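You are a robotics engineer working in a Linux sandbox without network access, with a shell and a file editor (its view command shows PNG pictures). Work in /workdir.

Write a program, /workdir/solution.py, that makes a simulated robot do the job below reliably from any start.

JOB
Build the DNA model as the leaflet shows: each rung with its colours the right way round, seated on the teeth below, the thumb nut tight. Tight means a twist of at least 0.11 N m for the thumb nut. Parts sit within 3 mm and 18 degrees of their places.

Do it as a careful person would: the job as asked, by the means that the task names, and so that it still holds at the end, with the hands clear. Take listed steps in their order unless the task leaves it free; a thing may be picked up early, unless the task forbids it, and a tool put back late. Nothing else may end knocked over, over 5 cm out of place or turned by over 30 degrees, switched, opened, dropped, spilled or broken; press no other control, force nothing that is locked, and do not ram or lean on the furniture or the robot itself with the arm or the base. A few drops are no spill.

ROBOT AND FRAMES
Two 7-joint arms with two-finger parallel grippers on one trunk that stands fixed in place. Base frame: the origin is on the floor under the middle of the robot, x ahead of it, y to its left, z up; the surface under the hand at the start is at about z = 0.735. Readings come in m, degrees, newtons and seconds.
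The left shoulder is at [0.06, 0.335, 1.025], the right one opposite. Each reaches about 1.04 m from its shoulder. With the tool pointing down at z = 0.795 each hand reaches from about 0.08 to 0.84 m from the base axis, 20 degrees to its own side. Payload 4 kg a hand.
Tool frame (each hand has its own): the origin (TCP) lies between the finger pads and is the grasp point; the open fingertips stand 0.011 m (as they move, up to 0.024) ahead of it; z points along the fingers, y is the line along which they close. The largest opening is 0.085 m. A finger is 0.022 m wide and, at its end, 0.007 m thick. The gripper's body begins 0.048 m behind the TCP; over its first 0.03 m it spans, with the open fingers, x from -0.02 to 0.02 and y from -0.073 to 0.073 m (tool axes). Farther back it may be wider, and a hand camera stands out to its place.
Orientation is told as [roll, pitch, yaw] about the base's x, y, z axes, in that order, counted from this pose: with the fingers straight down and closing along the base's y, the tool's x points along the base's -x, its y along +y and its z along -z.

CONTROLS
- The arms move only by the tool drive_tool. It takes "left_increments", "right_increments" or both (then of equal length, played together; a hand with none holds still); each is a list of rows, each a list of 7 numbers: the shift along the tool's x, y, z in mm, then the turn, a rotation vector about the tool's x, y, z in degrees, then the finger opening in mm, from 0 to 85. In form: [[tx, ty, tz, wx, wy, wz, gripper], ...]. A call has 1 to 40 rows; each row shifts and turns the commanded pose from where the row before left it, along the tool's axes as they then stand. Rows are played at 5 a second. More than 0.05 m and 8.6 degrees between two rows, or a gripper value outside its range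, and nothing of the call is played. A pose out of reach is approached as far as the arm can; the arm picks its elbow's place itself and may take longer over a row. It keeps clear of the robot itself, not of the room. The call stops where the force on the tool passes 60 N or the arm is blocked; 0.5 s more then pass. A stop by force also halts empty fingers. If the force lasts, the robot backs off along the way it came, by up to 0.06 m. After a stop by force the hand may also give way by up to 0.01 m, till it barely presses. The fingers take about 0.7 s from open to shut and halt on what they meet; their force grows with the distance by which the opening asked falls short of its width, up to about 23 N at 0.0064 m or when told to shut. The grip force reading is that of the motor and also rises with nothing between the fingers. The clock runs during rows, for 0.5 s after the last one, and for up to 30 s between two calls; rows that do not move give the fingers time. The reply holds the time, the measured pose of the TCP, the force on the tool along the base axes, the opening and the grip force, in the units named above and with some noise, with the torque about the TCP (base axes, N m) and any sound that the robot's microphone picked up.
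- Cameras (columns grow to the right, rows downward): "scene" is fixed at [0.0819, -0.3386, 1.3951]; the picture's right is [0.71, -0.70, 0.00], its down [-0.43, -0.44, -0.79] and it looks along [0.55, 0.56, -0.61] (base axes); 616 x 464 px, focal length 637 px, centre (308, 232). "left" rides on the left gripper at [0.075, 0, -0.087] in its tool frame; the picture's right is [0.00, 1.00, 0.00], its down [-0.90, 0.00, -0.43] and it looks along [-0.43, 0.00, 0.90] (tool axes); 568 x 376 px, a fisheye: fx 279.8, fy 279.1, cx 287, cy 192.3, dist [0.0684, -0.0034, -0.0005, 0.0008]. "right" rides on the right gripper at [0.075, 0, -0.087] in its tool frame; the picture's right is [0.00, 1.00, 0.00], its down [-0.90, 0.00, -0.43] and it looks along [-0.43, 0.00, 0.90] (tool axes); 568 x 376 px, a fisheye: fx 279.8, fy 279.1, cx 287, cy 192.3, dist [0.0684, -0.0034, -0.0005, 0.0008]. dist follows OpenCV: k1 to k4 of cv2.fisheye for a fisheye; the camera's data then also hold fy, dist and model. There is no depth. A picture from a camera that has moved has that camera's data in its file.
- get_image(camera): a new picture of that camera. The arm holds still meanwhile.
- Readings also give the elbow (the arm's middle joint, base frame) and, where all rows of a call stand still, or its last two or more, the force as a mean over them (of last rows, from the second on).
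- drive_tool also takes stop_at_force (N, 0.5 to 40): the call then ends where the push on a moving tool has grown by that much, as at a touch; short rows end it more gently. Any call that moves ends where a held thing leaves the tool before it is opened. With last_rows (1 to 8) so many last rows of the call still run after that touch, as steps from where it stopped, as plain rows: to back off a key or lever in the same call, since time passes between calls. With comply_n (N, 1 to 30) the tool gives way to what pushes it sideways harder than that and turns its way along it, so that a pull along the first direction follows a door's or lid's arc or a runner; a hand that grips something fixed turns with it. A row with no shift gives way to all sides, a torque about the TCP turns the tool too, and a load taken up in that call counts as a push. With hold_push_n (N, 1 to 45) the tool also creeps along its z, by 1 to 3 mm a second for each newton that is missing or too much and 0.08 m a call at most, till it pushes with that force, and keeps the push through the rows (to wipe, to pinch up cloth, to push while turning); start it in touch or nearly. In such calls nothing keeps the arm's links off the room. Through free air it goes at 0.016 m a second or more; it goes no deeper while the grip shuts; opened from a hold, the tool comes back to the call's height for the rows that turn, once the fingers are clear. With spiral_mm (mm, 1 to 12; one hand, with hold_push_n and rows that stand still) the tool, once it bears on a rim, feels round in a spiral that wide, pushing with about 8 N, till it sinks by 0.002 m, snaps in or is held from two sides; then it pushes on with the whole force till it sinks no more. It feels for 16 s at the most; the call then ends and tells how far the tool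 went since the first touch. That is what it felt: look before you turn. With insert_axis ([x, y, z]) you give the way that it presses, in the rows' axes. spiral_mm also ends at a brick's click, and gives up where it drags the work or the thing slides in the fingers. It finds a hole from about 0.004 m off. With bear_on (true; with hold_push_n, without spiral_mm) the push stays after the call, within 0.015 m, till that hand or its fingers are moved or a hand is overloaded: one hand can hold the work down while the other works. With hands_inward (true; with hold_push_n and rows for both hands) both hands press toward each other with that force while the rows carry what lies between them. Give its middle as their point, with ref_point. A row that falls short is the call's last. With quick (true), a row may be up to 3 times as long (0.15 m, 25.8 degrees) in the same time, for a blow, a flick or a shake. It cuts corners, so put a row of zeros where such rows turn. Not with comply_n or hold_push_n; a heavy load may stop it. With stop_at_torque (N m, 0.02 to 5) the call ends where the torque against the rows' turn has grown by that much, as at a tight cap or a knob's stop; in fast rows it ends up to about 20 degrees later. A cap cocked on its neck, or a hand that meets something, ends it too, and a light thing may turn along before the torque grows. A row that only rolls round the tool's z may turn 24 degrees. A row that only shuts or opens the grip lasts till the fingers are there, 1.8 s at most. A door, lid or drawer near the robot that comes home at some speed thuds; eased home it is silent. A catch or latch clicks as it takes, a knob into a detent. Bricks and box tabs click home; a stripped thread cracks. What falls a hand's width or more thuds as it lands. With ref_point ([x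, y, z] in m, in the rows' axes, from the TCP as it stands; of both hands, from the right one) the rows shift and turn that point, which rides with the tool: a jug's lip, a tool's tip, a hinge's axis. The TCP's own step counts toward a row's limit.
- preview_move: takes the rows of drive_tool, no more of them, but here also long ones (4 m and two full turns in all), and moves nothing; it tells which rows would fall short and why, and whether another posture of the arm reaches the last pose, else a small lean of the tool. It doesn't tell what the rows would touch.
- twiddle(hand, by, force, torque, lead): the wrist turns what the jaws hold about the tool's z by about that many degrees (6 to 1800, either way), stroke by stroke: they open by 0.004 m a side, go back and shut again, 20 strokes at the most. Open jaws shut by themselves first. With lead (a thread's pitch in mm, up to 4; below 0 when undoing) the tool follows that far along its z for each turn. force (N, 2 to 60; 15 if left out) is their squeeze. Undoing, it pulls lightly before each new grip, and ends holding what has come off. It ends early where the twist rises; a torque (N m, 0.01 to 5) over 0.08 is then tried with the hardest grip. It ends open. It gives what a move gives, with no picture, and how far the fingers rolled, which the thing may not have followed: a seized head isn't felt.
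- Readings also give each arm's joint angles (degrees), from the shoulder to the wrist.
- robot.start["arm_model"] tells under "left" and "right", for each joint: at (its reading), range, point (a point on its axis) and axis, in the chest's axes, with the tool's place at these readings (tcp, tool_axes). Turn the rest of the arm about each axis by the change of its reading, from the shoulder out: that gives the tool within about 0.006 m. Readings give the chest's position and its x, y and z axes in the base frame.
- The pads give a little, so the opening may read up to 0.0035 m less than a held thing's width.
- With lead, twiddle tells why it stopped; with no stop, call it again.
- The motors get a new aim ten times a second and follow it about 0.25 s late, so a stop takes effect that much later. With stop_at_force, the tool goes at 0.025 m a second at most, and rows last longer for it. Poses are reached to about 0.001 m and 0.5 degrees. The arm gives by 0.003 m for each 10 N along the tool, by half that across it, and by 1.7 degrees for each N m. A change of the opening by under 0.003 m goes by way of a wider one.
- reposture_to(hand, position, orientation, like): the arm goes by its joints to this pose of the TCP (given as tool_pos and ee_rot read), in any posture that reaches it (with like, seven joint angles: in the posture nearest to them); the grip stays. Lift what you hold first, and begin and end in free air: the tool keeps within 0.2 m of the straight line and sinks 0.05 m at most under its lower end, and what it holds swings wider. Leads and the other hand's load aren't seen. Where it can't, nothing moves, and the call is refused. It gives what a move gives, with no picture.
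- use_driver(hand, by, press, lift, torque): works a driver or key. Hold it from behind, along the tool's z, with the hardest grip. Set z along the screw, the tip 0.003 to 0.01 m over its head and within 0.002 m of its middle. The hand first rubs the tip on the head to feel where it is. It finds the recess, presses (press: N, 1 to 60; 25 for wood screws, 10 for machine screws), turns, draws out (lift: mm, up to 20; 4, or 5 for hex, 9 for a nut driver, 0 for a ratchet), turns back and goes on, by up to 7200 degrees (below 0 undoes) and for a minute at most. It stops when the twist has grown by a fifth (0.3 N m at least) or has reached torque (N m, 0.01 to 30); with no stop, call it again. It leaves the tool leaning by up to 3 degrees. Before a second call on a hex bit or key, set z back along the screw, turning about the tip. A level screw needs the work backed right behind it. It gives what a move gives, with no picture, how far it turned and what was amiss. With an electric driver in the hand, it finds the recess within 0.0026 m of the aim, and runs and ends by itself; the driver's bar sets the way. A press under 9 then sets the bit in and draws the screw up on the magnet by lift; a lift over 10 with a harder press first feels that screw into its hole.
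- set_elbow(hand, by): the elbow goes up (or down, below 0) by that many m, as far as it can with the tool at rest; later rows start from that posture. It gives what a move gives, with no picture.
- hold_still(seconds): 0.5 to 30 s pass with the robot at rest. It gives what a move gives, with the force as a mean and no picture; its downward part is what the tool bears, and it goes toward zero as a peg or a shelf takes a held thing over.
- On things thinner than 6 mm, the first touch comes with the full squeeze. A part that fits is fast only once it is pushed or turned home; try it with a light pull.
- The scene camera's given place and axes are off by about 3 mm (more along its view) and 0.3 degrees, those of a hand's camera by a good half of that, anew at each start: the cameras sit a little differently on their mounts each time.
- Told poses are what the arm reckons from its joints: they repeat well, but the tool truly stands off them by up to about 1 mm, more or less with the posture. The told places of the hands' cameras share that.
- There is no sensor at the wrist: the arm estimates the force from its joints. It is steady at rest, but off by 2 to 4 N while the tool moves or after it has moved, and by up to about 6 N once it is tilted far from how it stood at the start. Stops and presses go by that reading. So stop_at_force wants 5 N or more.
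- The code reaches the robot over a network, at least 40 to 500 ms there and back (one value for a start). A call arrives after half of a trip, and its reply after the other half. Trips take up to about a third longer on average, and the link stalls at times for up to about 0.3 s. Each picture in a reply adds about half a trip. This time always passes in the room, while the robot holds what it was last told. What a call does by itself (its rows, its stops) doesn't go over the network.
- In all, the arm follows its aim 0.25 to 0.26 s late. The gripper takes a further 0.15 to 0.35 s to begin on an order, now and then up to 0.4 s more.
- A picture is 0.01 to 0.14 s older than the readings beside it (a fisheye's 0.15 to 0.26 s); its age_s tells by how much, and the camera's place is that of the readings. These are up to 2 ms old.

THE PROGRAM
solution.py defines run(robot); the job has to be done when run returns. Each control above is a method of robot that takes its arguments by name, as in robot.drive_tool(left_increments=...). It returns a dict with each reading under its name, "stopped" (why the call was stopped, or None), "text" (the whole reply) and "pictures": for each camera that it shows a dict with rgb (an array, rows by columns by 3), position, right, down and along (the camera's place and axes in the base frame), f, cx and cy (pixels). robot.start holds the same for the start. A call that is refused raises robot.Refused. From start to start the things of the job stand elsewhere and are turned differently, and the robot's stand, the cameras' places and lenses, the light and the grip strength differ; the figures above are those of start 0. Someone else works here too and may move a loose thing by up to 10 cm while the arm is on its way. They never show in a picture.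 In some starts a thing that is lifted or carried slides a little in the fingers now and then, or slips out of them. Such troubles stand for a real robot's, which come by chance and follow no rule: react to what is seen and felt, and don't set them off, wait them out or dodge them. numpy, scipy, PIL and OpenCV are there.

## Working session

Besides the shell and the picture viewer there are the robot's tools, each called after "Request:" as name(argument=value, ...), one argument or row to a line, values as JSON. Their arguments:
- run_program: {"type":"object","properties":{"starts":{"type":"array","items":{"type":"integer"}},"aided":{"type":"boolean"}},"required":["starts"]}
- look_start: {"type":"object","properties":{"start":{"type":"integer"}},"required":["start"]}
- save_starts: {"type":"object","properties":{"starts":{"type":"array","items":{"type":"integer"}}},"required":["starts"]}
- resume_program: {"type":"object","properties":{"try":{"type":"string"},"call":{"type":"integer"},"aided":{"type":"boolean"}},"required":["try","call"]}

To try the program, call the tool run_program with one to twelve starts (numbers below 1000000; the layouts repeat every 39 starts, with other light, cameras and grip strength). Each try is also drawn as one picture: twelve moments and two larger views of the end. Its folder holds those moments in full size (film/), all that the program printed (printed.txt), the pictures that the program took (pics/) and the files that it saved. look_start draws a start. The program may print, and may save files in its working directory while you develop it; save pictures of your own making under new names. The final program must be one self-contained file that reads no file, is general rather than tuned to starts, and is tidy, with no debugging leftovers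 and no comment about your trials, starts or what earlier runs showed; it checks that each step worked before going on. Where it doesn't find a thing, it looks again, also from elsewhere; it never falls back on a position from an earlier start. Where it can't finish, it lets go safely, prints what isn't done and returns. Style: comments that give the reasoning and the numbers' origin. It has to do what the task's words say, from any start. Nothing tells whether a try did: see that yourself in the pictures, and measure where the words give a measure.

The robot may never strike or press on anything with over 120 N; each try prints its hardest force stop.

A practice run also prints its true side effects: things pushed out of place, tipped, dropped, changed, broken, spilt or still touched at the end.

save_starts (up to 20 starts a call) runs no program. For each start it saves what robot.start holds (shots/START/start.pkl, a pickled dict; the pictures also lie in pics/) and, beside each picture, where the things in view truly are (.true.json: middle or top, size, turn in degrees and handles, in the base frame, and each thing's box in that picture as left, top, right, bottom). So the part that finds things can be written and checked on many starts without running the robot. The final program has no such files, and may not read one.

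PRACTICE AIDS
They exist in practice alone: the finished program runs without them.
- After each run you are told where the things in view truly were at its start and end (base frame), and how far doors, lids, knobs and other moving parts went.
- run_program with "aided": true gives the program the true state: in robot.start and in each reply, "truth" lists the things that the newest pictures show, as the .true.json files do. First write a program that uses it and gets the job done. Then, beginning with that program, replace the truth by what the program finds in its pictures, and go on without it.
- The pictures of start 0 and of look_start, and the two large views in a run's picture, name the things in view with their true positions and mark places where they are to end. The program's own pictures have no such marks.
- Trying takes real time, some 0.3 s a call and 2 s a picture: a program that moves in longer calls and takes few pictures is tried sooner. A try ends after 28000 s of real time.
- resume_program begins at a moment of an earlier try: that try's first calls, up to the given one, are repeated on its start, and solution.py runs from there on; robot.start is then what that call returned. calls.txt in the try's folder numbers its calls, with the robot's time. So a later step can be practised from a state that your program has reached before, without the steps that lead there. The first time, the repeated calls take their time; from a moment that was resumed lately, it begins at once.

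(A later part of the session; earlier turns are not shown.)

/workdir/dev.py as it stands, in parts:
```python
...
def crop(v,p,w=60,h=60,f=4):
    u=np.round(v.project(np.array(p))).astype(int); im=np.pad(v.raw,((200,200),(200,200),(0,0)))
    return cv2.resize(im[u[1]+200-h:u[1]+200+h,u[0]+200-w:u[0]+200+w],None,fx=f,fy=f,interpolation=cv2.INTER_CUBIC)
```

View /workdir/runs/022_start259/film.png

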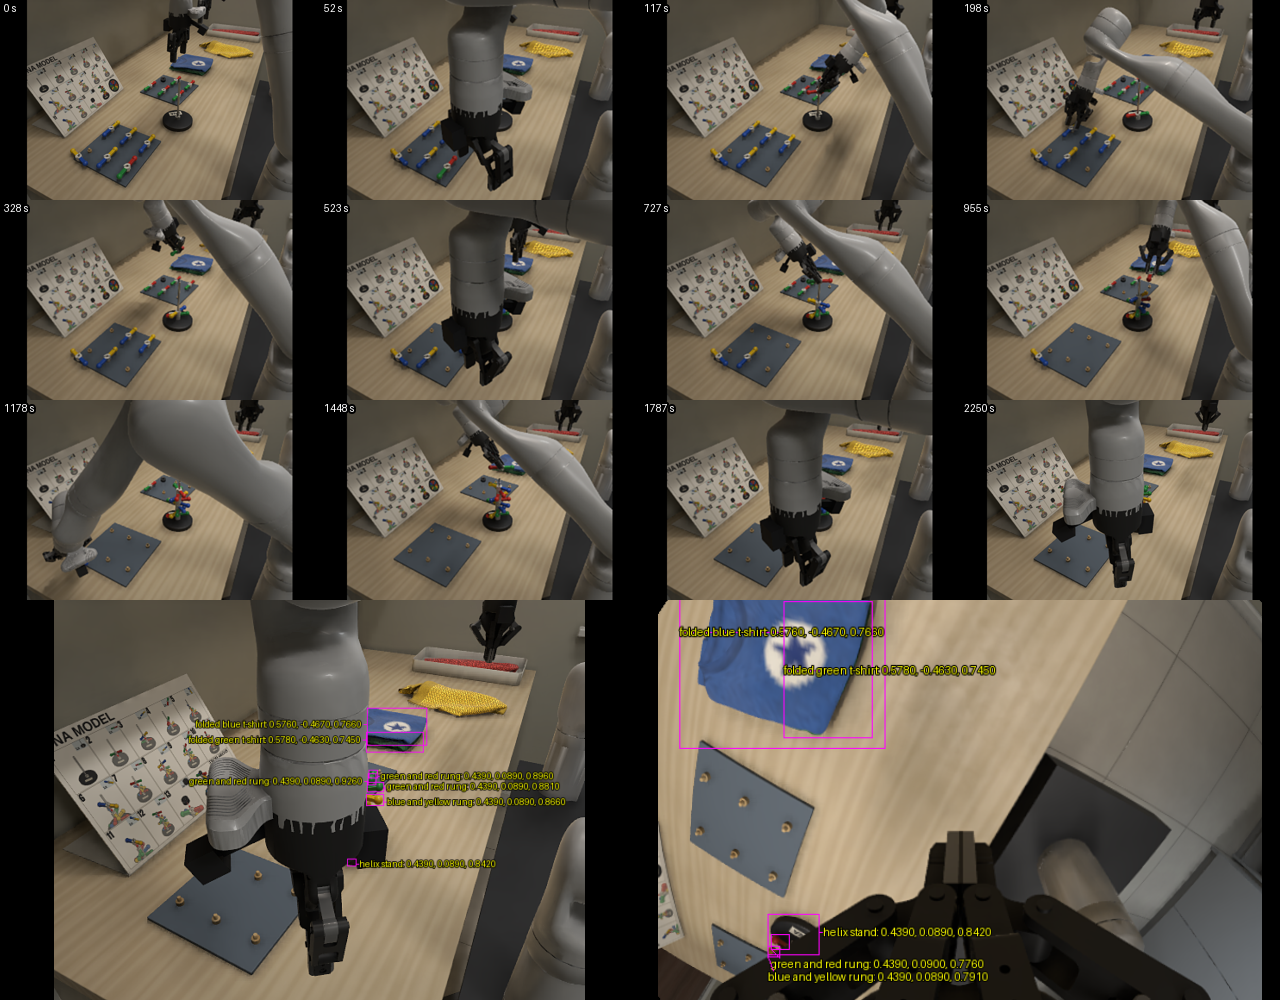

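```bash
cd /workdir && cat > chk.py <<'E'
import numpy as np
SEQ="RYGBBRYGGYR"
def wrap(a): return (a+180)%360-180
def check(name,s0,s,rungs,nut):
    rungs=sorted(rungs,key=lambda r:r[3]); ok=len(rungs)==11; ya=[];xy=[];dz=[]
    for k,(kind,x,y,z,yaw) in enumerate(rungs):
        ok&=(kind=='g')==(SEQ[k] in 'RG')
        ya.append(wrap(yaw-s[2]-34.3*k-(180 if SEQ[k] in 'GB' else 0))); xy.append(np.hypot(x-s[0],y-s[1])); dz.append(z-.7765-.015*k)
    print(name,'colours',ok,'yaw err',np.round(ya).astype(int),'xy %.1f dz %.1f'%(max(xy)*1e3,max(np.abs(dz))*1e3),'nut z',nut[2],'nut xy %.1f'%(1e3*np.hypot(nut[0]-s[0],nut[1]-s[1])),'stand moved %.0f mm %.0f deg'%(1e3*np.hypot(s[0]-s0[0],s[1]-s0[1]),wrap(s[2]-s0[2])))
D={
252:((.68,.15,78),(.681,.15,77),"g .682 .15 .807 -33;b .682 .15 .866 -74;g .682 .15 .881 140;b .681 .15 .911 27;b .682 .15 .822 2;g .682 .15 .926 62;b .682 .15 .792 112;g .681 .149 .896 174;g .682 .15 .851 -109;b .682 .15 .836 36;g .682 .15 .777 78",(.681,.15,.943)),
257:((.726,.238,123),(.708,.228,124),"g .709 .228 .807 11;b .709 .228 .866 -31;g .708 .228 .851 -65;b .709 .228 .822 46;b .708 .228 .911 71;g .708 .228 .896 -142;b .709 .228 .792 157;g .709 .228 .777 123;g .708 .228 .926 106;b .708 .228 .836 80;g .708 .228 .881 -176",(.708,.228,.943)),
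258:((.545,.141,-50),(.545,.141,-50),"g .545 .141 .777 -50;b .545 .141 .866 162;g .545 .141 .926 -63;b .545 .141 .792 -14;b .545 .141 .911 -98;g .546 .141 .881 15;b .545 .141 .821 -124;g .545 .141 .851 127;g .545 .141 .806 -159;b .545 .141 .836 -88;g .546 .141 .896 49",(.545,.141,.943)),
259:((.442,.084,39),(.439,.089,-16),"g .439 .09 .776 -17;b .439 .089 .911 -74;g .439 .089 .881 37;b .439 .089 .836 -64;b .439 .089 .791 16;g .439 .089 .896 72;b .439 .089 .866 -178;g .439 .089 .806 -131;g .439 .089 .926 -40;b .439 .089 .821 -97;g .439 .089 .851 149",(.439,.089,.942)),
261:((.636,.033,167),(.637,.033,167),"g .637 .032 .777 167;b .637 .033 .836 125;g .637 .033 .881 -130;b .637 .032 .792 -159;b .637 .033 .911 116;g .637 .032 .926 151;b .637 .033 .866 15;g .637 .033 .851 -20;g .637 .033 .896 -97;b .637 .033 .821 90;g .637 .033 .807 56",(.637,.033,.943)),
263:((.658,.148,180),(.658,.148,180),"g .658 .148 .776 180;b .658 .148 .911 131;g .658 .148 .896 -84;b .658 .148 .836 138;b .658 .148 .866 28;g .658 .148 .806 69;b .658 .148 .791 -146;g .658 .148 .851 -7;g .658 .148 .881 -119;b .658 .148 .821 104;g .658 .148 .926 164",(.658,.148,.943)),
264:((.573,.193,66),(.573,.193,66),"g .573 .193 .777 66;b .573 .193 .866 -87;g .573 .193 .896 164;b .573 .193 .792 100;b .573 .193 .911 19;g .573 .193 .851 -122;b .573 .193 .836 23;g .573 .193 .881 128;g .573 .193 .926 54;b .573 .193 .822 -11;g .573 .193 .807 -46",(.573,.193,.943)),
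265:((.686,.139,-71),(.687,.138,-71),"g .687 .138 .777 -71;b .687 .138 .911 -121;g .687 .138 .896 24;b .687 .138 .836 -113;b .687 .138 .866 136;g .687 .138 .881 -10;b .687 .138 .821 -147;g .687 .138 .807 178;g .686 .138 .926 -86;b .687 .138 .792 -36;g .687 .138 .851 101",(.687,.138,.943)),
266:((.682,.079,95),(.672,.097,92),"g .672 .097 .777 92;b .672 .097 .911 42;g .672 .097 .896 -172;b .672 .097 .866 -59;b .672 .097 .836 52;g .672 .097 .881 154;b .673 .097 .792 126;g .672 .097 .926 76;g .672 .097 .851 -93;b .672 .097 .821 17;g .672 .097 .806 -18",(.672,.097,.943)),
268:((.681,.087,126),(.672,.108,126),"g .672 .108 .777 126;b .672 .108 .911 73;g .672 .108 .926 108;b .672 .108 .821 49;b .672 .108 .836 83;g .672 .108 .896 -141;b .672 .108 .866 -28;g .672 .108 .851 -63;g .672 .108 .881 -175;b .672 .108 .792 160;g .672 .108 .807 15",(.672,.108,.943)),
269:((.507,.15,60),(.509,.148,58),"g .51 .148 .777 58;b .509 .148 .911 4;g .509 .148 .926 38;b .509 .148 .822 -21;b .509 .148 .866 -98;g .51 .148 .807 -55;b .51 .148 .792 92;g .51 .148 .896 150;g .509 .148 .851 -133;b .509 .148 .836 14;g .509 .148 .881 116",(.509,.148,.943)),
271:((.601,.14,126),(.601,.136,121),"g .601 .136 .777 121;b .601 .137 .911 71;g .601 .137 .896 -143;b .601 .137 .836 78;b .601 .137 .866 -32;g .602 .136 .807 10;b .602 .137 .792 155;g .601 .137 .881 -177;g .601 .137 .851 -67;b .602 .137 .822 44;g .601 .137 .926 105",(.601,.136,.943)),
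}
if __name__=='__main__':
  for n,(s0,s,r,nut) in D.items():
    check(n,s0,s,[(e.split()[0],*map(float,e.split()[1:])) for e in r.split(';')],nut)
E
python chk.py; for d in runs/022_start*; do echo $d $(awk '$4=="twiddle"||$4=="reposture_to"{printf "%s#%s@%s(%.0fs) ",$4,$1,$2,$2-p} {p=$2}' $d/calls.txt); done; ls runs/022_start259/pics | tail -12; ls runs/022_start259/pics | wc -l; head -3 runs/022_start259/calls.txt
```

```text
252 colours True yaw err [1 1 1 2 2 2 3 3 3 1 2] xy 1.0 dz 0.5 nut z 0.943 nut xy 0.0 stand moved 1 mm -1 deg
257 colours True yaw err [-1 -1 -2 -1 -1  0 -1  0  0 -2 -1] xy 1.0 dz 0.5 nut z 0.943 nut xy 0.0 stand moved 21 mm 1 deg
258 colours True yaw err [0 2 2 3 5 6 6 5 5 3 4] xy 1.0 dz 0.5 nut z 0.943 nut xy 0.0 stand moved 0 mm 0 deg
259 colours True yaw err [-1 -2 -4 -4 -5 -6 -8 -7 -6 -7 -7] xy 1.0 dz 0.5 nut z 0.942 nut xy 0.0 stand moved 6 mm -55 deg
261 colours True yaw err [0 0 0 0 1 2 2 3 2 0 1] xy 1.0 dz 0.5 nut z 0.943 nut xy 0.0 stand moved 1 mm 0 deg
263 colours True yaw err [0 0 0 1 1 2 2 1 2 2 1] xy 0.0 dz 0.5 nut z 0.943 nut xy 0.0 stand moved 0 mm 0 deg
264 colours True yaw err [ 0  0 -1  0  0  0  1  2  4  4  5] xy 0.0 dz 0.5 nut z 0.943 nut xy 0.0 stand moved 0 mm 0 deg
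265 colours True yaw err [0 1 0 1 1 0 1 1 1 1 2] xy 1.0 dz 0.5 nut z 0.943 nut xy 0.0 stand moved 1 mm 0 deg
266 colours True yaw err [0 0 1 2 3 4 3 2 2 1 1] xy 1.0 dz 0.5 nut z 0.943 nut xy 0.0 stand moved 21 mm -3 deg
268 colours True yaw err [ 0  0  0  0  0  0  0 -1 -1 -2 -1] xy 0.0 dz 0.5 nut z 0.943 nut xy 0.0 stand moved 23 mm 0 deg
269 colours True yaw err [ 0  0 -2 -2 -1 -2 -2 -2 -2 -3 -3] xy 1.0 dz 0.5 nut z 0.943 nut xy 0.0 stand moved 3 mm -2 deg
271 colours True yaw err [0 0 0 0 0 0 1 2 2 1 1] xy 1.4 dz 0.5 nut z 0.943 nut xy 0.0 stand moved 4 mm -5 deg
runs/022_start252 reposture_to#6@15.0(5s) reposture_to#67@148.3(8s) reposture_to#445@979.9(7s) twiddle#1034@2338.6(64s) twiddle#1046@2420.5(64s) twiddle#1058@2480.4(42s) reposture_to#1068@2503.5(8s)
runs/022_start257 reposture_to#29@62.6(5s) reposture_to#648@1199.2(6s) twiddle#966@1841.1(65s) twiddle#978@1919.2(63s) twiddle#990@1965.6(31s) reposture_to#1000@1985.6(7s)
runs/022_start258 reposture_to#600@1112.3(6s) twiddle#686@1343.5(66s) twiddle#698@1425.7(66s) twiddle#710@1472.8(32s) reposture_to#720@1494.1(8s)
runs/022_start259 reposture_to#6@15.3(5s) reposture_to#230@496.0(6s) reposture_to#606@1349.2(6s) twiddle#805@1905.4(64s) twiddle#817@1986.7(64s) twiddle#829@2081.5(78s) reposture_to#839@2103.6(6s) twiddle#874@2226.3(14s)
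runs/022_start261 reposture_to#6@13.4(5s) twiddle#930@1840.9(64s) twiddle#942@1921.1(64s) twiddle#954@1977.2(40s) reposture_to#964@1997.8(8s)
runs/022_start263 reposture_to#187@391.2(6s) reposture_to#473@973.5(7s) reposture_to#528@1088.0(6s) reposture_to#621@1284.9(6s) twiddle#762@1632.7(64s) twiddle#774@1712.9(63s) twiddle#786@1770.9(42s) reposture_to#796@1794.2(8s) reposture_to#800@1809.9(6s)
runs/022_start264 reposture_to#30@69.5(5s) reposture_to#458@957.4(5s) reposture_to#793@1693.0(6s) twiddle#1094@2449.5(65s) twiddle#1106@2532.4(66s) twiddle#1118@2581.3(32s) reposture_to#1128@2604.9(9s)
runs/022_start265 reposture_to#6@14.3(5s) reposture_to#179@387.6(5s) reposture_to#321@658.5(7s) twiddle#918@1940.8(65s) twiddle#930@2020.6(64s) twiddle#942@2079.1(42s) reposture_to#952@2099.5(7s)
runs/022_start266 reposture_to#7@14.2(5s) reposture_to#377@669.4(6s) reposture_to#766@1379.7(6s) twiddle#886@1659.8(63s) twiddle#898@1739.8(64s) twiddle#910@1797.7(44s) reposture_to#920@1817.4(7s)
runs/022_start268 reposture_to#6@13.5(5s) reposture_to#388@687.5(6s) reposture_to#692@1225.3(7s) twiddle#875@1616.9(64s) twiddle#887@1694.2(64s) twiddle#899@1749.5(42s) reposture_to#909@1767.3(7s)
runs/022_start269 reposture_to#6@14.7(5s) reposture_to#447@844.9(6s) twiddle#805@1641.5(65s) twiddle#817@1721.7(64s) twiddle#829@1767.8(32s) reposture_to#839@1790.0(9s)
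runs/022_start271 reposture_to#130@266.4(6s) reposture_to#376@721.3(6s) reposture_to#759@1455.1(6s) twiddle#896@1779.2(65s) twiddle#908@1858.0(64s) twiddle#920@1903.7(31s) reposture_to#930@1927.8(9s)
921_right.json
921_right.png
923_right.json
923_right.png
933_left.json
933_left.png
935_left.json
935_left.png
945_left.json
945_left.png
947_left.json
947_left.png
386
1 0.3 s preview_move
2 4.8 s drive_tool
3 5.3 s get_image
```

```bash
cd /workdir && sed -n 783,842p runs/022_start259/calls.txt | tr '\n' ';'; echo; ls runs/022_start259/pics/*.png | tail -24; cat runs/022_start259/pics/947_left.json | head -c 900
```

```text
783 1796.0 s drive_tool;784 1797.6 s drive_tool;785 1798.0 s get_image;786 1800.1 s drive_tool;787 1800.5 s get_image;788 1801.8 s preview_move;789 1806.5 s drive_tool;790 1807.3 s preview_move;791 1816.2 s drive_tool;792 1817.6 s drive_tool;793 1820.8 s drive_tool;794 1823.3 s drive_tool;795 1823.8 s preview_move;796 1830.1 s drive_tool;797 1832.4 s drive_tool;798 1832.9 s get_image;799 1834.8 s drive_tool;800 1835.2 s get_image;801 1837.5 s drive_tool;802 1838.8 s drive_tool;803 1839.9 s drive_tool;804 1841.1 s drive_tool;805 1905.4 s twiddle;806 1907.5 s drive_tool;807 1909.2 s drive_tool;808 1912.7 s drive_tool;809 1914.6 s drive_tool;810 1915.1 s get_image;811 1917.0 s drive_tool;812 1917.4 s get_image;813 1919.7 s drive_tool;814 1921.0 s drive_tool;815 1922.1 s drive_tool;816 1923.2 s drive_tool;817 1986.7 s twiddle;818 1988.3 s drive_tool;819 1990.0 s drive_tool;820 1993.1 s drive_tool;821 1994.8 s drive_tool;822 1995.2 s get_image;823 1997.2 s drive_tool;824 1997.6 s get_image;825 2000.1 s drive_tool;826 2001.4 s drive_tool;827 2002.6 s drive_tool;828 2003.7 s drive_tool;829 2081.5 s twiddle;830 2083.2 s drive_tool;831 2084.9 s drive_tool;832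 2086.8 s drive_tool;833 2089.3 s drive_tool;834 2089.7 s get_image;835 2091.7 s drive_tool;836 2092.1 s get_image;837 2093.4 s preview_move;838 2097.6 s drive_tool;839 2103.6 s reposture_to;840 2106.5 s drive_tool;841 2106.9 s preview_move;842 2111.6 s drive_tool;
runs/022_start259/pics/832_left.png
runs/022_start259/pics/837_right.png
runs/022_start259/pics/839_right.png
runs/022_start259/pics/841_right.png
runs/022_start259/pics/848_left.png
runs/022_start259/pics/850_left.png
runs/022_start259/pics/861_left.png
runs/022_start259/pics/863_left.png
runs/022_start259/pics/874_left.png
runs/022_start259/pics/876_left.png
runs/022_start259/pics/886_left.png
runs/022_start259/pics/888_left.png
runs/022_start259/pics/899_left.png
runs/022_start259/pics/901_left.png
runs/022_start259/pics/910_left.png
runs/022_start259/pics/912_left.png
runs/022_start259/pics/914_left.png
runs/022_start259/pics/919_right.png
runs/022_start259/pics/921_right.png
runs/022_start259/pics/923_right.png
runs/022_start259/pics/933_left.png
runs/022_start259/pics/935_left.png
runs/022_start259/pics/945_left.png
runs/022_start259/pics/947_left.png
{"position": [0.5227, 0.0822, 1.1143], "right": [-0.4996, -0.8663, 0.0017], "down": [-0.7821, 0.4519, 0.429], "along": [-0.3724, 0.213, -0.9033], "f": 279.8, "cx": 287.0, "cy": 192.3, "fy": 279.1, "dist": [0.0684, -0.0034, -0.0005, 0.0008], "model": "fisheye", "age_s": 0.169}
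```

```bash
cd /workdir && python - <<'E'
from PIL import Image,ImageDraw
n=['861','863','874','876','886','888','899','901','933','935','945','947']
im=Image.new('RGB',(4*400,3*330))
for i,k in enumerate(n):
    a=Image.open(f'runs/022_start259/pics/{k}_left.png').crop((184,80,384+0,245)).resize((400,330),Image.LANCZOS); ImageDraw.Draw(a).text((4,4),k,fill='yellow'); im.paste(a,(400*(i%4),330*(i//4)))
im.save('/tmp/m.png')
E
```

```text
(no output)
```

View /tmp/m.png

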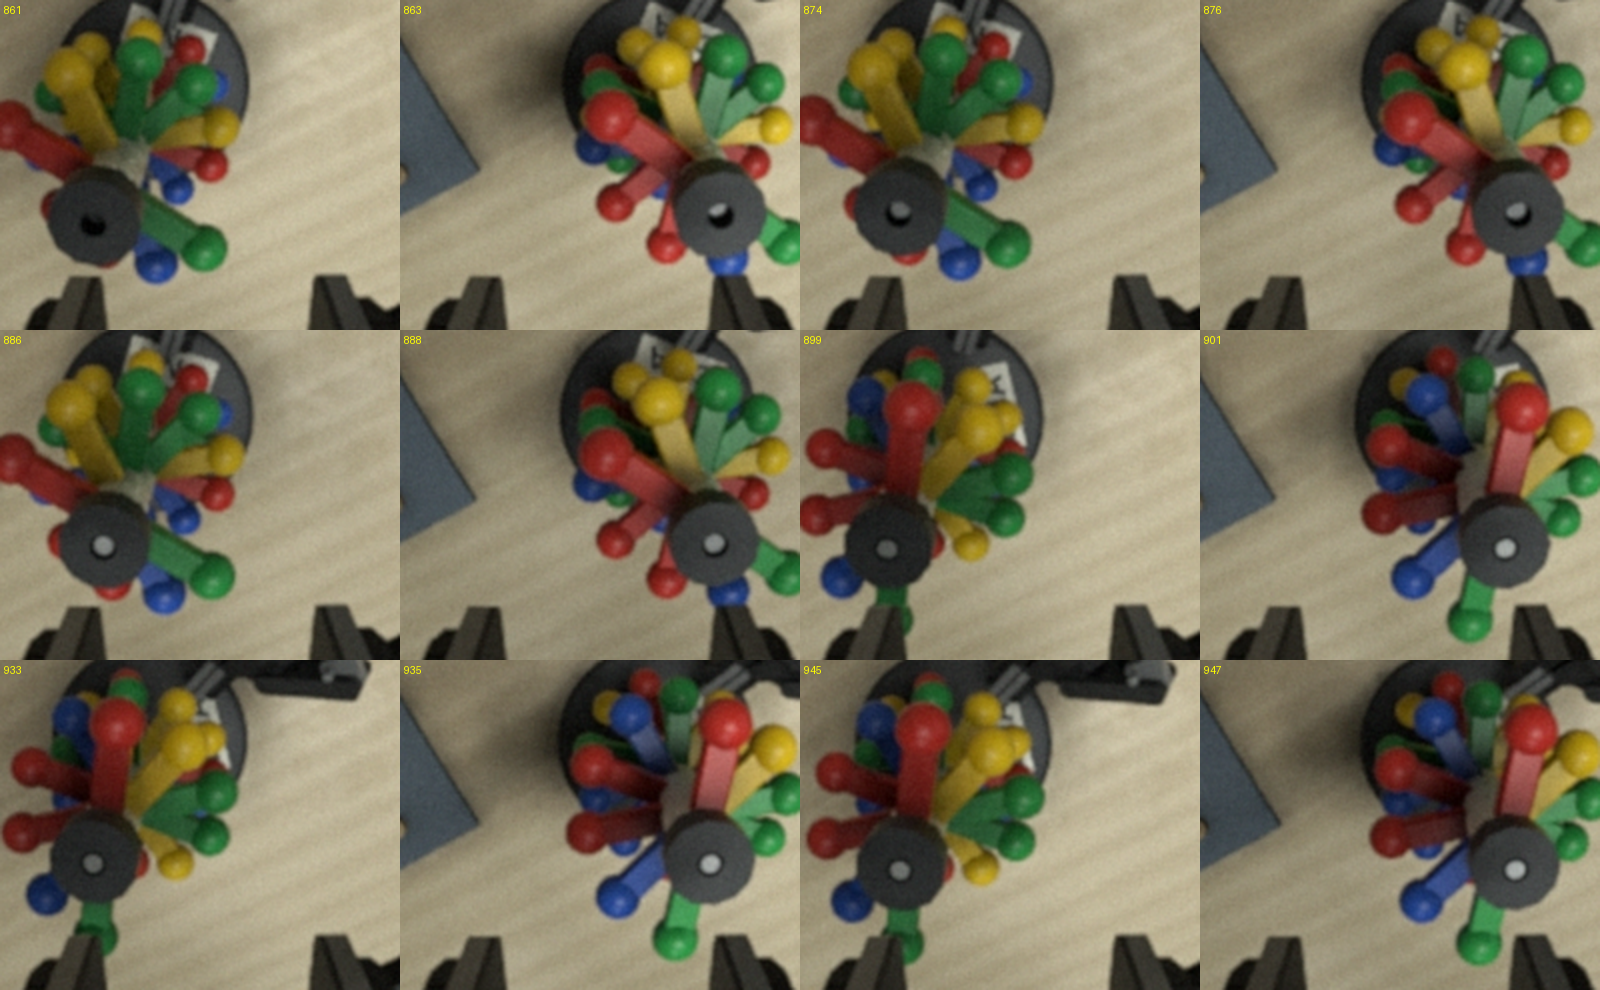

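```bash
cd /workdir; for f in runs/01[789]_start*/log.txt runs/020_start*/log.txt; do echo $f; grep -E "hold base|twiddle" $f | cut -c1-260; done | head -120
```

```text
runs/017_start2/log.txt
runs/017_start21/log.txt
runs/017_start26/log.txt
runs/017_start27/log.txt
runs/017_start33/log.txt
runs/017_start5/log.txt
runs/018_start14/log.txt
1323.0 hold base [420.3, 80.8, 778.7, 180.0, 45.0, -60.0] [0.1 0.3 0.7] [-3.1 -5.3 14.6]
1403.4 twiddle None 950.0 [389.2, 138.7, 967.0, 179.7, 0.4, 99.6] [-1.6, -5.0, 13.9]
1483.0 twiddle None 880.0 [388.9, 138.3, 964.7, 179.1, 0.0, 169.7] [-1.1, -3.8, 13.8]
1527.6 twiddle the twist at the wrist rose to the torque asked for 266.0 [388.0, 138.2, 956.5, -179.6, -0.4, -80.9] [-2.1, -2.8, 12.1]
runs/018_start17/log.txt
1572.7 hold base [670.6, 46.2, 778.7, 180.0, 45.0, -90.0] [-0.1  0.4  0.7] [-2.4 -2.1  9.5]
1653.7 twiddle None 910.0 [671.9, 110.5, 964.9, 179.8, -0.1, 170.2] [-1.7, -0.8, 9.3]
1730.6 twiddle None 900.0 [671.8, 109.9, 964.1, 179.1, 0.0, 179.6] [-1.8, -1.6, 8.9]
1775.7 twiddle the twist at the wrist rose to the torque asked for 296.0 [671.8, 110.6, 964.1, -179.9, 0.1, -68.3] [-0.7, -2.8, 8.3]
runs/018_start19/log.txt
1465.9 hold base [451.4, 145.7, 778.7, 180.0, 45.0, -60.0] [ 0.6 -0.1  1.1] [-3.7  1.  10.2]
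1548.0 twiddle None 960.0 [418.6, 201.9, 966.5, 179.3, 0.3, 119.6] [-4.2, 0.4, 9.7]
1628.5 twiddle None 890.0 [419.0, 201.6, 963.4, -179.4, 0.1, -170.7] [-3.1, -1.0, 9.7]
1679.3 twiddle the twist at the wrist rose to the torque asked for 251.0 [418.0, 201.9, 956.1, 179.9, 0.2, -33.6] [-3.0, 2.6, 10.0]
runs/018_start2/log.txt
2641.3 hold base [582.4, 79.9, 778.7, 180.0, 45.0, -80.0] [0.6 0.1 0.8] [-2.6 -3.7 10. ]
2723.2 twiddle None 940.0 [572.0, 143.5, 963.9, 179.1, -0.2, 139.7] [-1.6, -4.9, 8.7]
2803.5 twiddle None 930.0 [572.0, 143.3, 962.5, 179.0, -0.4, 149.9] [-1.3, -4.7, 10.3]
2846.9 twiddle the twist at the wrist rose to the torque asked for 223.0 [572.8, 143.2, 963.5, 179.6, 0.1, -61.1] [-0.4, -3.4, 10.7]
runs/018_start20/log.txt
1903.0 hold base [599.5, 48.4, 777.0, 180.0, 54.0, -160.0] [ 0.  -0.1  1.1] [-5.1 -2.9 12.1]
1982.5 twiddle None 910.0 [666.0, 71.5, 966.0, 179.4, 0.1, 170.1] [-3.3, -1.2, 10.6]
2061.6 twiddle None 900.0 [666.7, 71.6, 965.4, 179.5, -0.3, -179.7] [-2.8, -1.3, 11.3]
2106.6 twiddle the twist at the wrist rose to the torque asked for 296.0 [666.4, 71.5, 963.1, 179.8, -0.1, -72.4] [-2.1, -0.5, 11.3]
runs/018_start21/log.txt
1515.9 hold base [480.4, 183.0, 779.9, 180.0, 36.0, -70.0] [-0.1 -0.2  0.8] [-4.5 -4.1  7.2]
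1596.3 twiddle None 950.0 [459.8, 238.8, 966.1, 179.4, -0.1, 130.2] [-4.3, -2.5, 7.8]
1674.0 twiddle None 880.0 [459.7, 238.8, 964.0, 179.0, 0.1, -159.2] [-4.8, -3.5, 8.3]
1727.1 twiddle the twist at the wrist rose to the torque asked for 353.0 [460.4, 240.1, 960.8, 180.0, 0.2, -18.0] [-4.8, -1.6, 6.7]
runs/018_start22/log.txt
1534.9 hold base [390.2, 88.0, 779.9, 180.0, 36.0, -120.0] [ 0.4 -0.6  0.6] [-1.1 -3.5  9.5]
1614.3 twiddle None 940.0 [422.3, 141.1, 966.9, 179.8, 0.7, 110.6] [-0.2, -3.1, 9.6]
1691.5 twiddle None 870.0 [422.4, 140.6, 963.3, 179.3, 0.2, -179.9] [-0.4, -2.4, 9.7]
1736.1 twiddle the twist at the wrist rose to the torque asked for 290.0 [425.2, 139.8, 956.1, -179.9, 0.8, -103.5] [-1.4, -0.6, 9.2]
runs/018_start26/log.txt
1937.8 hold base [625.6, 66.1, 778.7, 180.0, 45.0, -90.0] [ 0.1 -0.3  2.1] [-5.6 -3.6 12.2]
2020.0 twiddle None 920.0 [628.2, 132.0, 965.6, -179.6, 0.4, 159.5] [-4.5, -2.9, 11.0]
2099.5 twiddle None 890.0 [628.0, 131.6, 964.9, -179.6, 0.0, -170.9] [-3.9, -2.7, 10.9]
2157.0 twiddle the twist at the wrist rose to the torque asked for 389.0 [627.3, 131.5, 962.9, 180.0, 0.7, 16.2] [-3.0, -2.6, 10.2]
runs/018_start28/log.txt
1817.8 hold base [545.7, 33.2, 778.7, 180.0, 45.0, -80.0] [ 0.1 -0.5  0.8] [-2.5 -2.3  8.5]
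1902.5 twiddle None 950.0 [534.8, 98.3, 968.1, -179.1, 0.4, 129.8] [-2.2, -3.2, 7.4]
1984.6 twiddle None 940.0 [535.2, 98.2, 963.9, -179.8, 0.4, 139.6] [-1.7, -1.8, 7.8]
2030.1 twiddle the twist at the wrist rose to the torque asked for 233.0 [535.0, 98.3, 962.0, -179.7, 0.1, -65.6] [-2.6, -2.4, 7.0]
runs/018_start33/log.txt
1514.9 hold base [502.4, -1.1, 779.9, -180.0, 36.0, -140.0] [-0.2 -0.   1. ] [-3.4 -2.1 11.8]
1595.6 twiddle None 940.0 [549.8, 39.6, 965.9, 179.9, 0.4, 139.6] [-4.0, -1.5, 9.1]
1674.6 twiddle None 900.0 [550.3, 39.6, 962.6, 179.9, 0.1, 180.0] [-4.0, -0.5, 9.2]
1716.1 twiddle the twist at the wrist rose to the torque asked for 223.0 [551.8, 39.2, 963.1, -179.4, -1.0, -67.9] [-2.2, 1.8, 6.1]
runs/018_start36/log.txt
1964.5 hold base [671.1, 28.7, 778.7, 180.0, 45.0, -90.0] [ 0.2 -0.3  1.1] [-2.8  0.   5.4]
2050.2 twiddle None 910.0 [672.5, 95.1, 965.7, -179.6, 0.0, 169.8] [0.2, 1.2, 4.6]
2132.8 twiddle None 900.0 [672.7, 95.0, 963.1, -179.5, 0.5, 179.7] [0.6, 1.2, 4.4]
2181.1 twiddle the twist at the wrist rose to the torque asked for 245.0 [672.2, 94.8, 964.6, 179.9, 0.3, -24.2] [-1.2, 0.3, 4.7]
runs/018_start4/log.txt
1921.1 hold base [506.8, 98.8, 778.7, 180.0, 45.0, -70.0] [ 0.3 -0.4  0.6] [ 1.6 -2.5  6.9]
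2005.6 twiddle None 950.0 [485.4, 160.6, 966.5, 179.8, -0.4, 129.1] [-1.0, -1.7, 7.5]
2087.8 twiddle None 890.0 [486.1, 160.9, 963.7, 179.5, -0.6, -169.9] [1.1, -2.6, 7.7]
2134.5 twiddle the twist at the wrist rose to the torque asked for 260.0 [485.6, 161.3, 960.5, 180.0, 0.2, -31.2] [1.3, -1.0, 6.4]
runs/019_start6/log.txt
1517.8 hold base [629.5, 30.1, 778.7, 180.0, 45.0, -80.0] [ 0.4 -0.   1.5] [-2.3 -0.7 10.2]
1598.9 twiddle None 920.0 [621.5, 93.4, 964.5, 180.0, 0.7, 159.4] [-1.0, 0.1, 9.2]
1676.2 twiddle None 900.0 [620.8, 93.1, 963.7, 179.4, 0.2, 179.5] [-0.7, 2.0, 7.8]
1719.9 twiddle the twist at the wrist rose to the torque asked for 296.0 [620.9, 93.4, 961.9, -179.8, 0.1, -78.4] [-2.1, 1.1, 9.4]
runs/019_start7/log.txt
1621.9 hold base [461.5, 117.3, 779.9, -180.0, 36.0, -140.0] [ 0.5 -0.3  0.7] [-1.5  1.2 11.7]
1703.0 twiddle None 950.0 [510.3, 156.4, 965.6, 179.9, 0.4, 129.5] [0.1, 2.8, 11.5]
1780.7 twiddle None 890.0 [510.7, 156.7, 960.0, 179.8, -0.6, -170.2] [0.8, 3.1, 10.3]
1823.6 twiddle the twist at the wrist rose to the torque asked for 237.0 [511.6, 156.2, 963.2, 179.9, 0.0, -66.6] [-1.5, 2.8, 11.6]
runs/020_start10/log.txt
1970.7 hold base [564.3, 134.1, 778.7, 180.0, 45.0, -70.0] [ 0.8 -0.2 -0.3] [-3.6 -3.3  6.8]
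2048.6 twiddle None 940.0 [544.0, 195.5, 966.3, 179.7, -0.1, 139.8] [-3.1, -2.1, 6.1]
2128.8 twiddle None 940.0 [544.5, 195.6, 965.4, -179.2, -0.1, 140.2] [-1.7, -2.4, 6.6]
2173.4 twiddle the twist at the wrist rose to the torque asked for 260.0 [546.6, 196.7, 964.1, 179.7, 0.1, -47.7] [-3.7, -1.9, 6.7]
runs/020_start117/log.txt
runs/020_start13/log.txt
runs/020_start15/log.txt
2111.0 hold base [442.1, 125.5, 779.9, 180.0, 36.0, -160.0] [-0.1  0.3  0.5] [-0.7 -4.8  9.7]
2191.1 twiddle None 950.0 [501.9, 145.0, 965.6, 179.8, -0.5, 129.6] [0.4, -3.6, 10.0]
2268.1 twiddle None 770.0 [506.6, 137.1, 955.2, 179.7, 0.2, -170.6] [3.2, -1.3, 8.6]
2314.7 twiddle the twist at the wrist rose to the torque asked for 372.0 [506.0, 137.0, 962.5, 179.5, 0.2, -172.9] [1.8, -1.1, 9.4]
runs/020_start16/log.txt
2215.1 hold base [526.6, 129.1, 778.7, 180.0, 45.0, -150.0] [-0.2  0.4  0.8] [-1.3 -2.9  8.1]
2295.7 twiddle None 930.0 [583.9, 162.1, 962.1, -179.5, 0.5, 150.4] [-0.7, -3.6, 7.9]
2374.2 twiddle None 920.0 [584.1, 161.8, 964.5, -179.7, 0.6, 159.6] [0.3, -3.7, 6.1]
2452.5 twiddle None 920.0 [583.9, 161.6, 964.3, 179.8, 0.1, 159.2] [0.3, -3.1, 6.4]
2524.6 hold base [527.1, 129.5, 778.7, 180.0, 45.0, -150.0] [0.  0.4 0.8] [ 0.1 -0.8  6.5]
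2602.5 twiddle None 930.0 [584.3, 161.9, 963.4, -179.6, 0.3, 150.0] [0.6, -1.6, 5.9]
2680.1 twiddle None 920.0 [584.8, 161.4, 963.4, -179.9, -0.1, 159.8] [0.0, -2.4, 7.0]
2758.5 twiddle None 920.0 [584.3, 161.1, 964.7, -179.9, 0.1, 159.5] [0.0, -1.0, 6.4]
2831.8 hold base [521.9, 139.8, 778.7, 180.0, 45.0, -160.0] [0.2 0.2 0.9] [-2.4 -5.5  7.9]
2910.4 twiddle None 930.0 [583.7, 162.3, 962.5, 179.9, 0.2, 149.9] [-0.5, -6.4, 6.9]
2987.5 twiddle None 920.0 [584.1, 161.6, 963.9, -179.8, 0.3, 160.2] [-0.2, -2.4, 8.4]
3064.6 twiddle None 920.0 [584.7, 160.9, 964.4, 179.7, 0.4, 159.0] [-0.2, -2.8, 8.4]
3138.4 hold base [525.6, 140.9, 779.9, 180.0, 36.0, -160.0] [ 0.3 -0.3  1.2] [-0.8 -4.1  9.7]
3217.7 twiddle None 930.0 [584.0, 161.5, 964.7, 179.9, 0.4, 150.4] [0.0, -2.2, 7.3]
3295.8 twiddle None 920.0 [585.1, 160.7, 964.6, -179.8, 0.1, 159.4] [0.0, -2.1, 7.6]
3373.9 twiddle None 920.0 [583.6, 162.1, 963.4, 179.3, 0.4, 159.2] [-0.2, -3.1, 7.3]
3445.0 hold base [525.5, 140.9, 779.9, 180.0, 36.0, -160.0] [ 0.8 -0.   1. ] [ 0.3 -4.9  9.9]
3523.7 twiddle None 930.0 [585.5, 162.1, 962.3, -179.6, 0.4, 149.1] [0.2, -4.9, 9.8]
3601.3 twiddle None 920.0 [583.9, 161.6, 964.6, -179.8, -0.1, 159.6] [0.6, -3.4, 8.1]
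3679.7 twiddle None 920.0 [584.3, 161.3, 966.0, 179.9, -0.1, 160.0] [1.4, -1.9, 6.9]
3752.4 hold base [525.9, 141.2, 779.9, 180.0, 36.0, -160.0] [0.2 0.2 0.8] [-0.8 -3.  10. ]
3831.5 twiddle None 930.0 [584.5, 161.0, 960.9, -179.5, 0.5, 150.0] [-1.4, -3.8, 8.2]
3909.0 twiddle None 930.0 [583.0, 162.0, 963.9, -179.7, 0.3, 149.8] [0.3, -2.2, 7.3]
3987.1 twiddle None 920.0 [584.7, 161.8, 964.4, 179.9, -0.1, 159.4] [-0.2, -2.1, 8.8]
4058.9 hold base [525.9, 140.9, 779.9, 180.0, 36.0, -160.0] [-0.   0.1  1. ] [-0.3 -6.2  9.7]
4137.9 twiddle None 930.0 [583.5, 161.8, 961.3, -179.8, 0.4, 149.4] [-0.4, -3.4, 9.5]
4214.4 twiddle None 920.0 [584.7, 162.2, 963.2, 179.9, 0.9, 159.6] [-0.1, -3.5, 8.5]
4292.8 twiddle None 920.0 [584.0, 161.0, 964.7, 179.4, 0.5, 160.1] [0.0, -3.6, 6.8]
4364.7 hold base [525.7, 141.1, 779.9, 180.0, 36.0, -160.0] [ 0.9 -0.3  1.4] [-1.1 -2.1  8.7]
4444.9 twiddle None 930.0 [584.2, 161.4, 963.1, -179.5, 0.5, 150.2] [-0.4, -3.2, 8.4]
4524.0 twiddle None 920.0 [584.9, 161.9, 964.1, -179.4, 0.3, 159.4] [-0.3, -3.5, 7.2]
```

```bash
cd /workdir && cat src/xres.py src/dbg.py
```

```text
def run(robot):
    import pickle
    st = dict(robot.start); st.update(ARM); robot.start = st
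    job = Job(robot); job.built = BUILT
    print(job.build())


import pickle, time
np.set_printoptions(precision=4, suppress=True, linewidth=200)
NOW = [0.0]
def log(*a):
    with open('log.txt', 'a') as f: print('%6.1f' % NOW[0], *[round(float(x), 4) if isinstance(x, (float, np.floating)) else x for x in a], file=f)
COUNT = [0]
def keep(view, hand):
    COUNT[0] += 1
    with open('views.pkl', 'ab') as f:
        pickle.dump(dict(n=COUNT[0], t=NOW[0], lens={k: v for k, v in view.lens.items() if k != 'rgb'}, sum=int(np.asarray(view.lens['rgb']).sum()), opening=hand.width, err=hand.mount_error, wood=hand.wood, hand=hand.name, reading=hand.read('tool_pos'), truth=TRUTH[0]), f)
TRUTH = [None]
def eul(P): return np.r_[P.p * 1000, Rotation.from_matrix(P.R).as_euler('xyz', degrees=True)].round(1).tolist()
def true_near(p):
    if not TRUTH[0]: return ''
    t = min(TRUTH[0], key=lambda t: np.linalg.norm(np.array(t['centre']) - p))
    return 'TRUE %s d=%s yaw %s tilt %s' % (t['name'][:9], ((p - t['centre']) * 1000).round(1).tolist(), t.get('yaw'), t.get('tilt'))
def swivel_log(h):
    t = h.pose; w = t.p - h.links[2] * t.R[:, 2]; a = unit(w - h.shoulder); up = unit(UP - a * a[2]); e = h.read('elbow') - h.shoulder
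    s = np.degrees(np.arctan2(-h.side * np.cross(a, up) @ e, up @ e))
    if s < -10 or s > 70: log('swivel', h.name, round(s), h.read('elbow'), h.read('joint angles'))
```

```bash
cd /workdir && cat > probe.py <<'E'
import numpy as np
from scipy.spatial.transform import Rotation
EXTRA = 0.0
def R(r, h): return Rotation.from_euler("xyz", r[h + "_ee_rot"], degrees=True).as_matrix() @ np.diag([-1., 1, -1])
def show(tag, r):
    print(tag, r["time"], r.get("stopped"), r.get("fingers rolled"))
    for h in ("left", "right"): print("  ", h, r[h + "_tool_pos"], r[h + "_ee_rot"], r[h + "_force"], r[h + "_wrist_torque"])
def truth(robot):
    t = robot.get_image(camera="scene").get("truth") or []
    t += robot.get_image(camera="left").get("truth") or []
    print("   T", sorted({(x["name"][:6], tuple(x["centre"]), x["yaw"]) for x in t if "stand" in x["name"] or x["centre"][2] > 0.92}))
def run(robot):
    r = robot.start; show("start", r); truth(robot)
    if EXTRA:
        d = R(r, "right").T @ [0, 0, -EXTRA / 2]
        r = robot.drive_tool(right_increments=[[*map(float, d), 0, 0, 0, 0]] * 2 + [[0] * 7] * 2); show("pressed", r)
    r = robot.twiddle(hand="left", by=1800, lead=1.25, torque=0.25); show("twiddle", r); print(r["text"][-500:]); truth(robot)
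E
cp probe.py solution.py
```

```text
(no output)
```

Request:
resume_program(
  try="022_start259",
  call=828,
  aided=true,
)

```text
start 259: the program ran to its end; ended at 2054 s after 5 calls; force stops 0; side effects: dna stand is still touched; picture: runs/023_start259/film.png
truly, at the start (base frame, m): helix stand middle [0.442, 0.084, 0.842], turned 39.0 degrees; green and red rung middle [0.49, 0.401, 0.761], turned -93.0 degrees; blue and yellow rung middle [0.671, 0.434, 0.753], turned -17.0 degrees; green and red rung middle [0.591, -0.089, 0.761], turned -97.0 degrees; blue and yellow rung middle [0.483, 0.277, 0.761], turned -93.0 degrees; blue and yellow rung middle [0.653, 0.268, 0.761], turned -93.0 degrees; green and red rung middle [0.576, -0.213, 0.761], turned -97.0 degrees; blue and yellow rung middle [0.575, 0.396, 0.761], turned -93.0 degrees; green and red rung middle [0.507, -0.079, 0.761], turned -97.0 degrees; green and red rung middle [0.675, -0.1, 0.761], turned -97.0 degrees; blue and yellow rung middle [0.568, 0.272, 0.761], turned -93.0 degrees; green and red rung middle [0.492, -0.202, 0.761], turned -97.0 degrees; thumb nut middle [0.649, -0.204, 0.754], turned 124.0 degrees; rung board middle [0.584, -0.151, 0.747], turned -97.0 degrees; folded blue t-shirt middle [0.576, -0.467, 0.766], turned -89.0 degrees; folded green t-shirt middle [0.578, -0.463, 0.745], turned -91.0 degrees
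truly, at the end (base frame, m): helix stand middle [0.44, 0.089, 0.842], turned 31.0 degrees; green and red rung middle [0.44, 0.089, 0.776], turned 30.0 degrees; blue and yellow rung middle [0.44, 0.089, 0.911], turned -30.0 degrees; green and red rung middle [0.44, 0.089, 0.881], turned 82.0 degrees; blue and yellow rung middle [0.44, 0.089, 0.836], turned -18.0 degrees; blue and yellow rung middle [0.44, 0.089, 0.791], turned 63.0 degrees; green and red rung middle [0.44, 0.089, 0.896], turned 115.0 degrees; blue and yellow rung middle [0.44, 0.089, 0.866], turned -132.0 degrees; green and red rung middle [0.44, 0.089, 0.806], turned -85.0 degrees; green and red rung middle [0.44, 0.089, 0.926], turned 4.0 degrees; blue and yellow rung middle [0.44, 0.089, 0.821], turned -51.0 degrees; green and red rung middle [0.44, 0.089, 0.851], turned -165.0 degrees; thumb nut middle [0.44, 0.089, 0.943], turned 88.0 degrees; rung board middle [0.583, -0.151, 0.747], turned -97.0 degrees; rung board middle [0.571, 0.334, 0.747], turned -93.0 degrees; helix leaflet middle [0.902, 0.167, 0.868], turned -89.0 degrees
start 2003.7 None None
   left [0.441, 0.0847, 0.9644] [-0.2, 0.1, 149.9] [-2.2, -1.8, 2.1] [0.36, -0.19, 0.1]
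   right [0.4854, 0.0374, 0.7794] [-0.5, -45.1, 130.5] [-1.6, -0.4, 11.7] [0.02, 0.05, -0.12]
   T [('green ', (0.44, 0.085, 0.926), 26.0), ('helix ', (0.439, 0.085, 0.842), 41.0), ('thumb ', (0.439, 0.085, 0.944), 100.0)]
twiddle 2052.8 the twist at the wrist rose to the torque asked for 401.0
   left [0.4389, 0.0888, 0.9609] [-0.2, -0.6, 161.2] [-3.3, -4.1, -0.6] [0.58, -0.3, 0.08]
   right [0.4858, 0.0359, 0.7789] [-0.4, -45.0, 130.4] [0.2, -3.9, 4.8] [-0.14, -0.26, -0.11]
89]
right_ee_rot: [-0.4, -45.0, 130.4]
right_force: [0.2, -3.9, 4.8]
right_mean force: [0.19, -4.03, 4.5]
right_wrist_torque: [-0.14, -0.26, -0.11]
right_gripper_width: 0.0
right_grip_force: 25.5
right_joint angles: [0.2, 70.9, -42.1, 70.3, -3.6, 61.0, -70.1]
right_elbow: [0.4561, -0.3361, 1.166]
chest position: [0.0001, -0.0, 1.025]
chest axes: [[1.0, 0.0, 0.0], [0.0, 1.0, 0.0001], [0.0, -0.0001, 1.0]]
fingers rolled: 401.0
strokes: 5
stopped: the twist at the wrist rose to the torque asked for
   T [('green ', (0.44, 0.089, 0.926), 4.0), ('helix ', (0.44, 0.089, 0.842), 31.0), ('thumb ', (0.44, 0.089, 0.943), 88.0)]
```

```bash
cd /workdir && sed -e 's/^EXTRA = .*/EXTRA = 3.0/' -e 's/print(r\["text"\]\[-500:\]); //' probe.py > solution.py
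```

```text
(no output)
```

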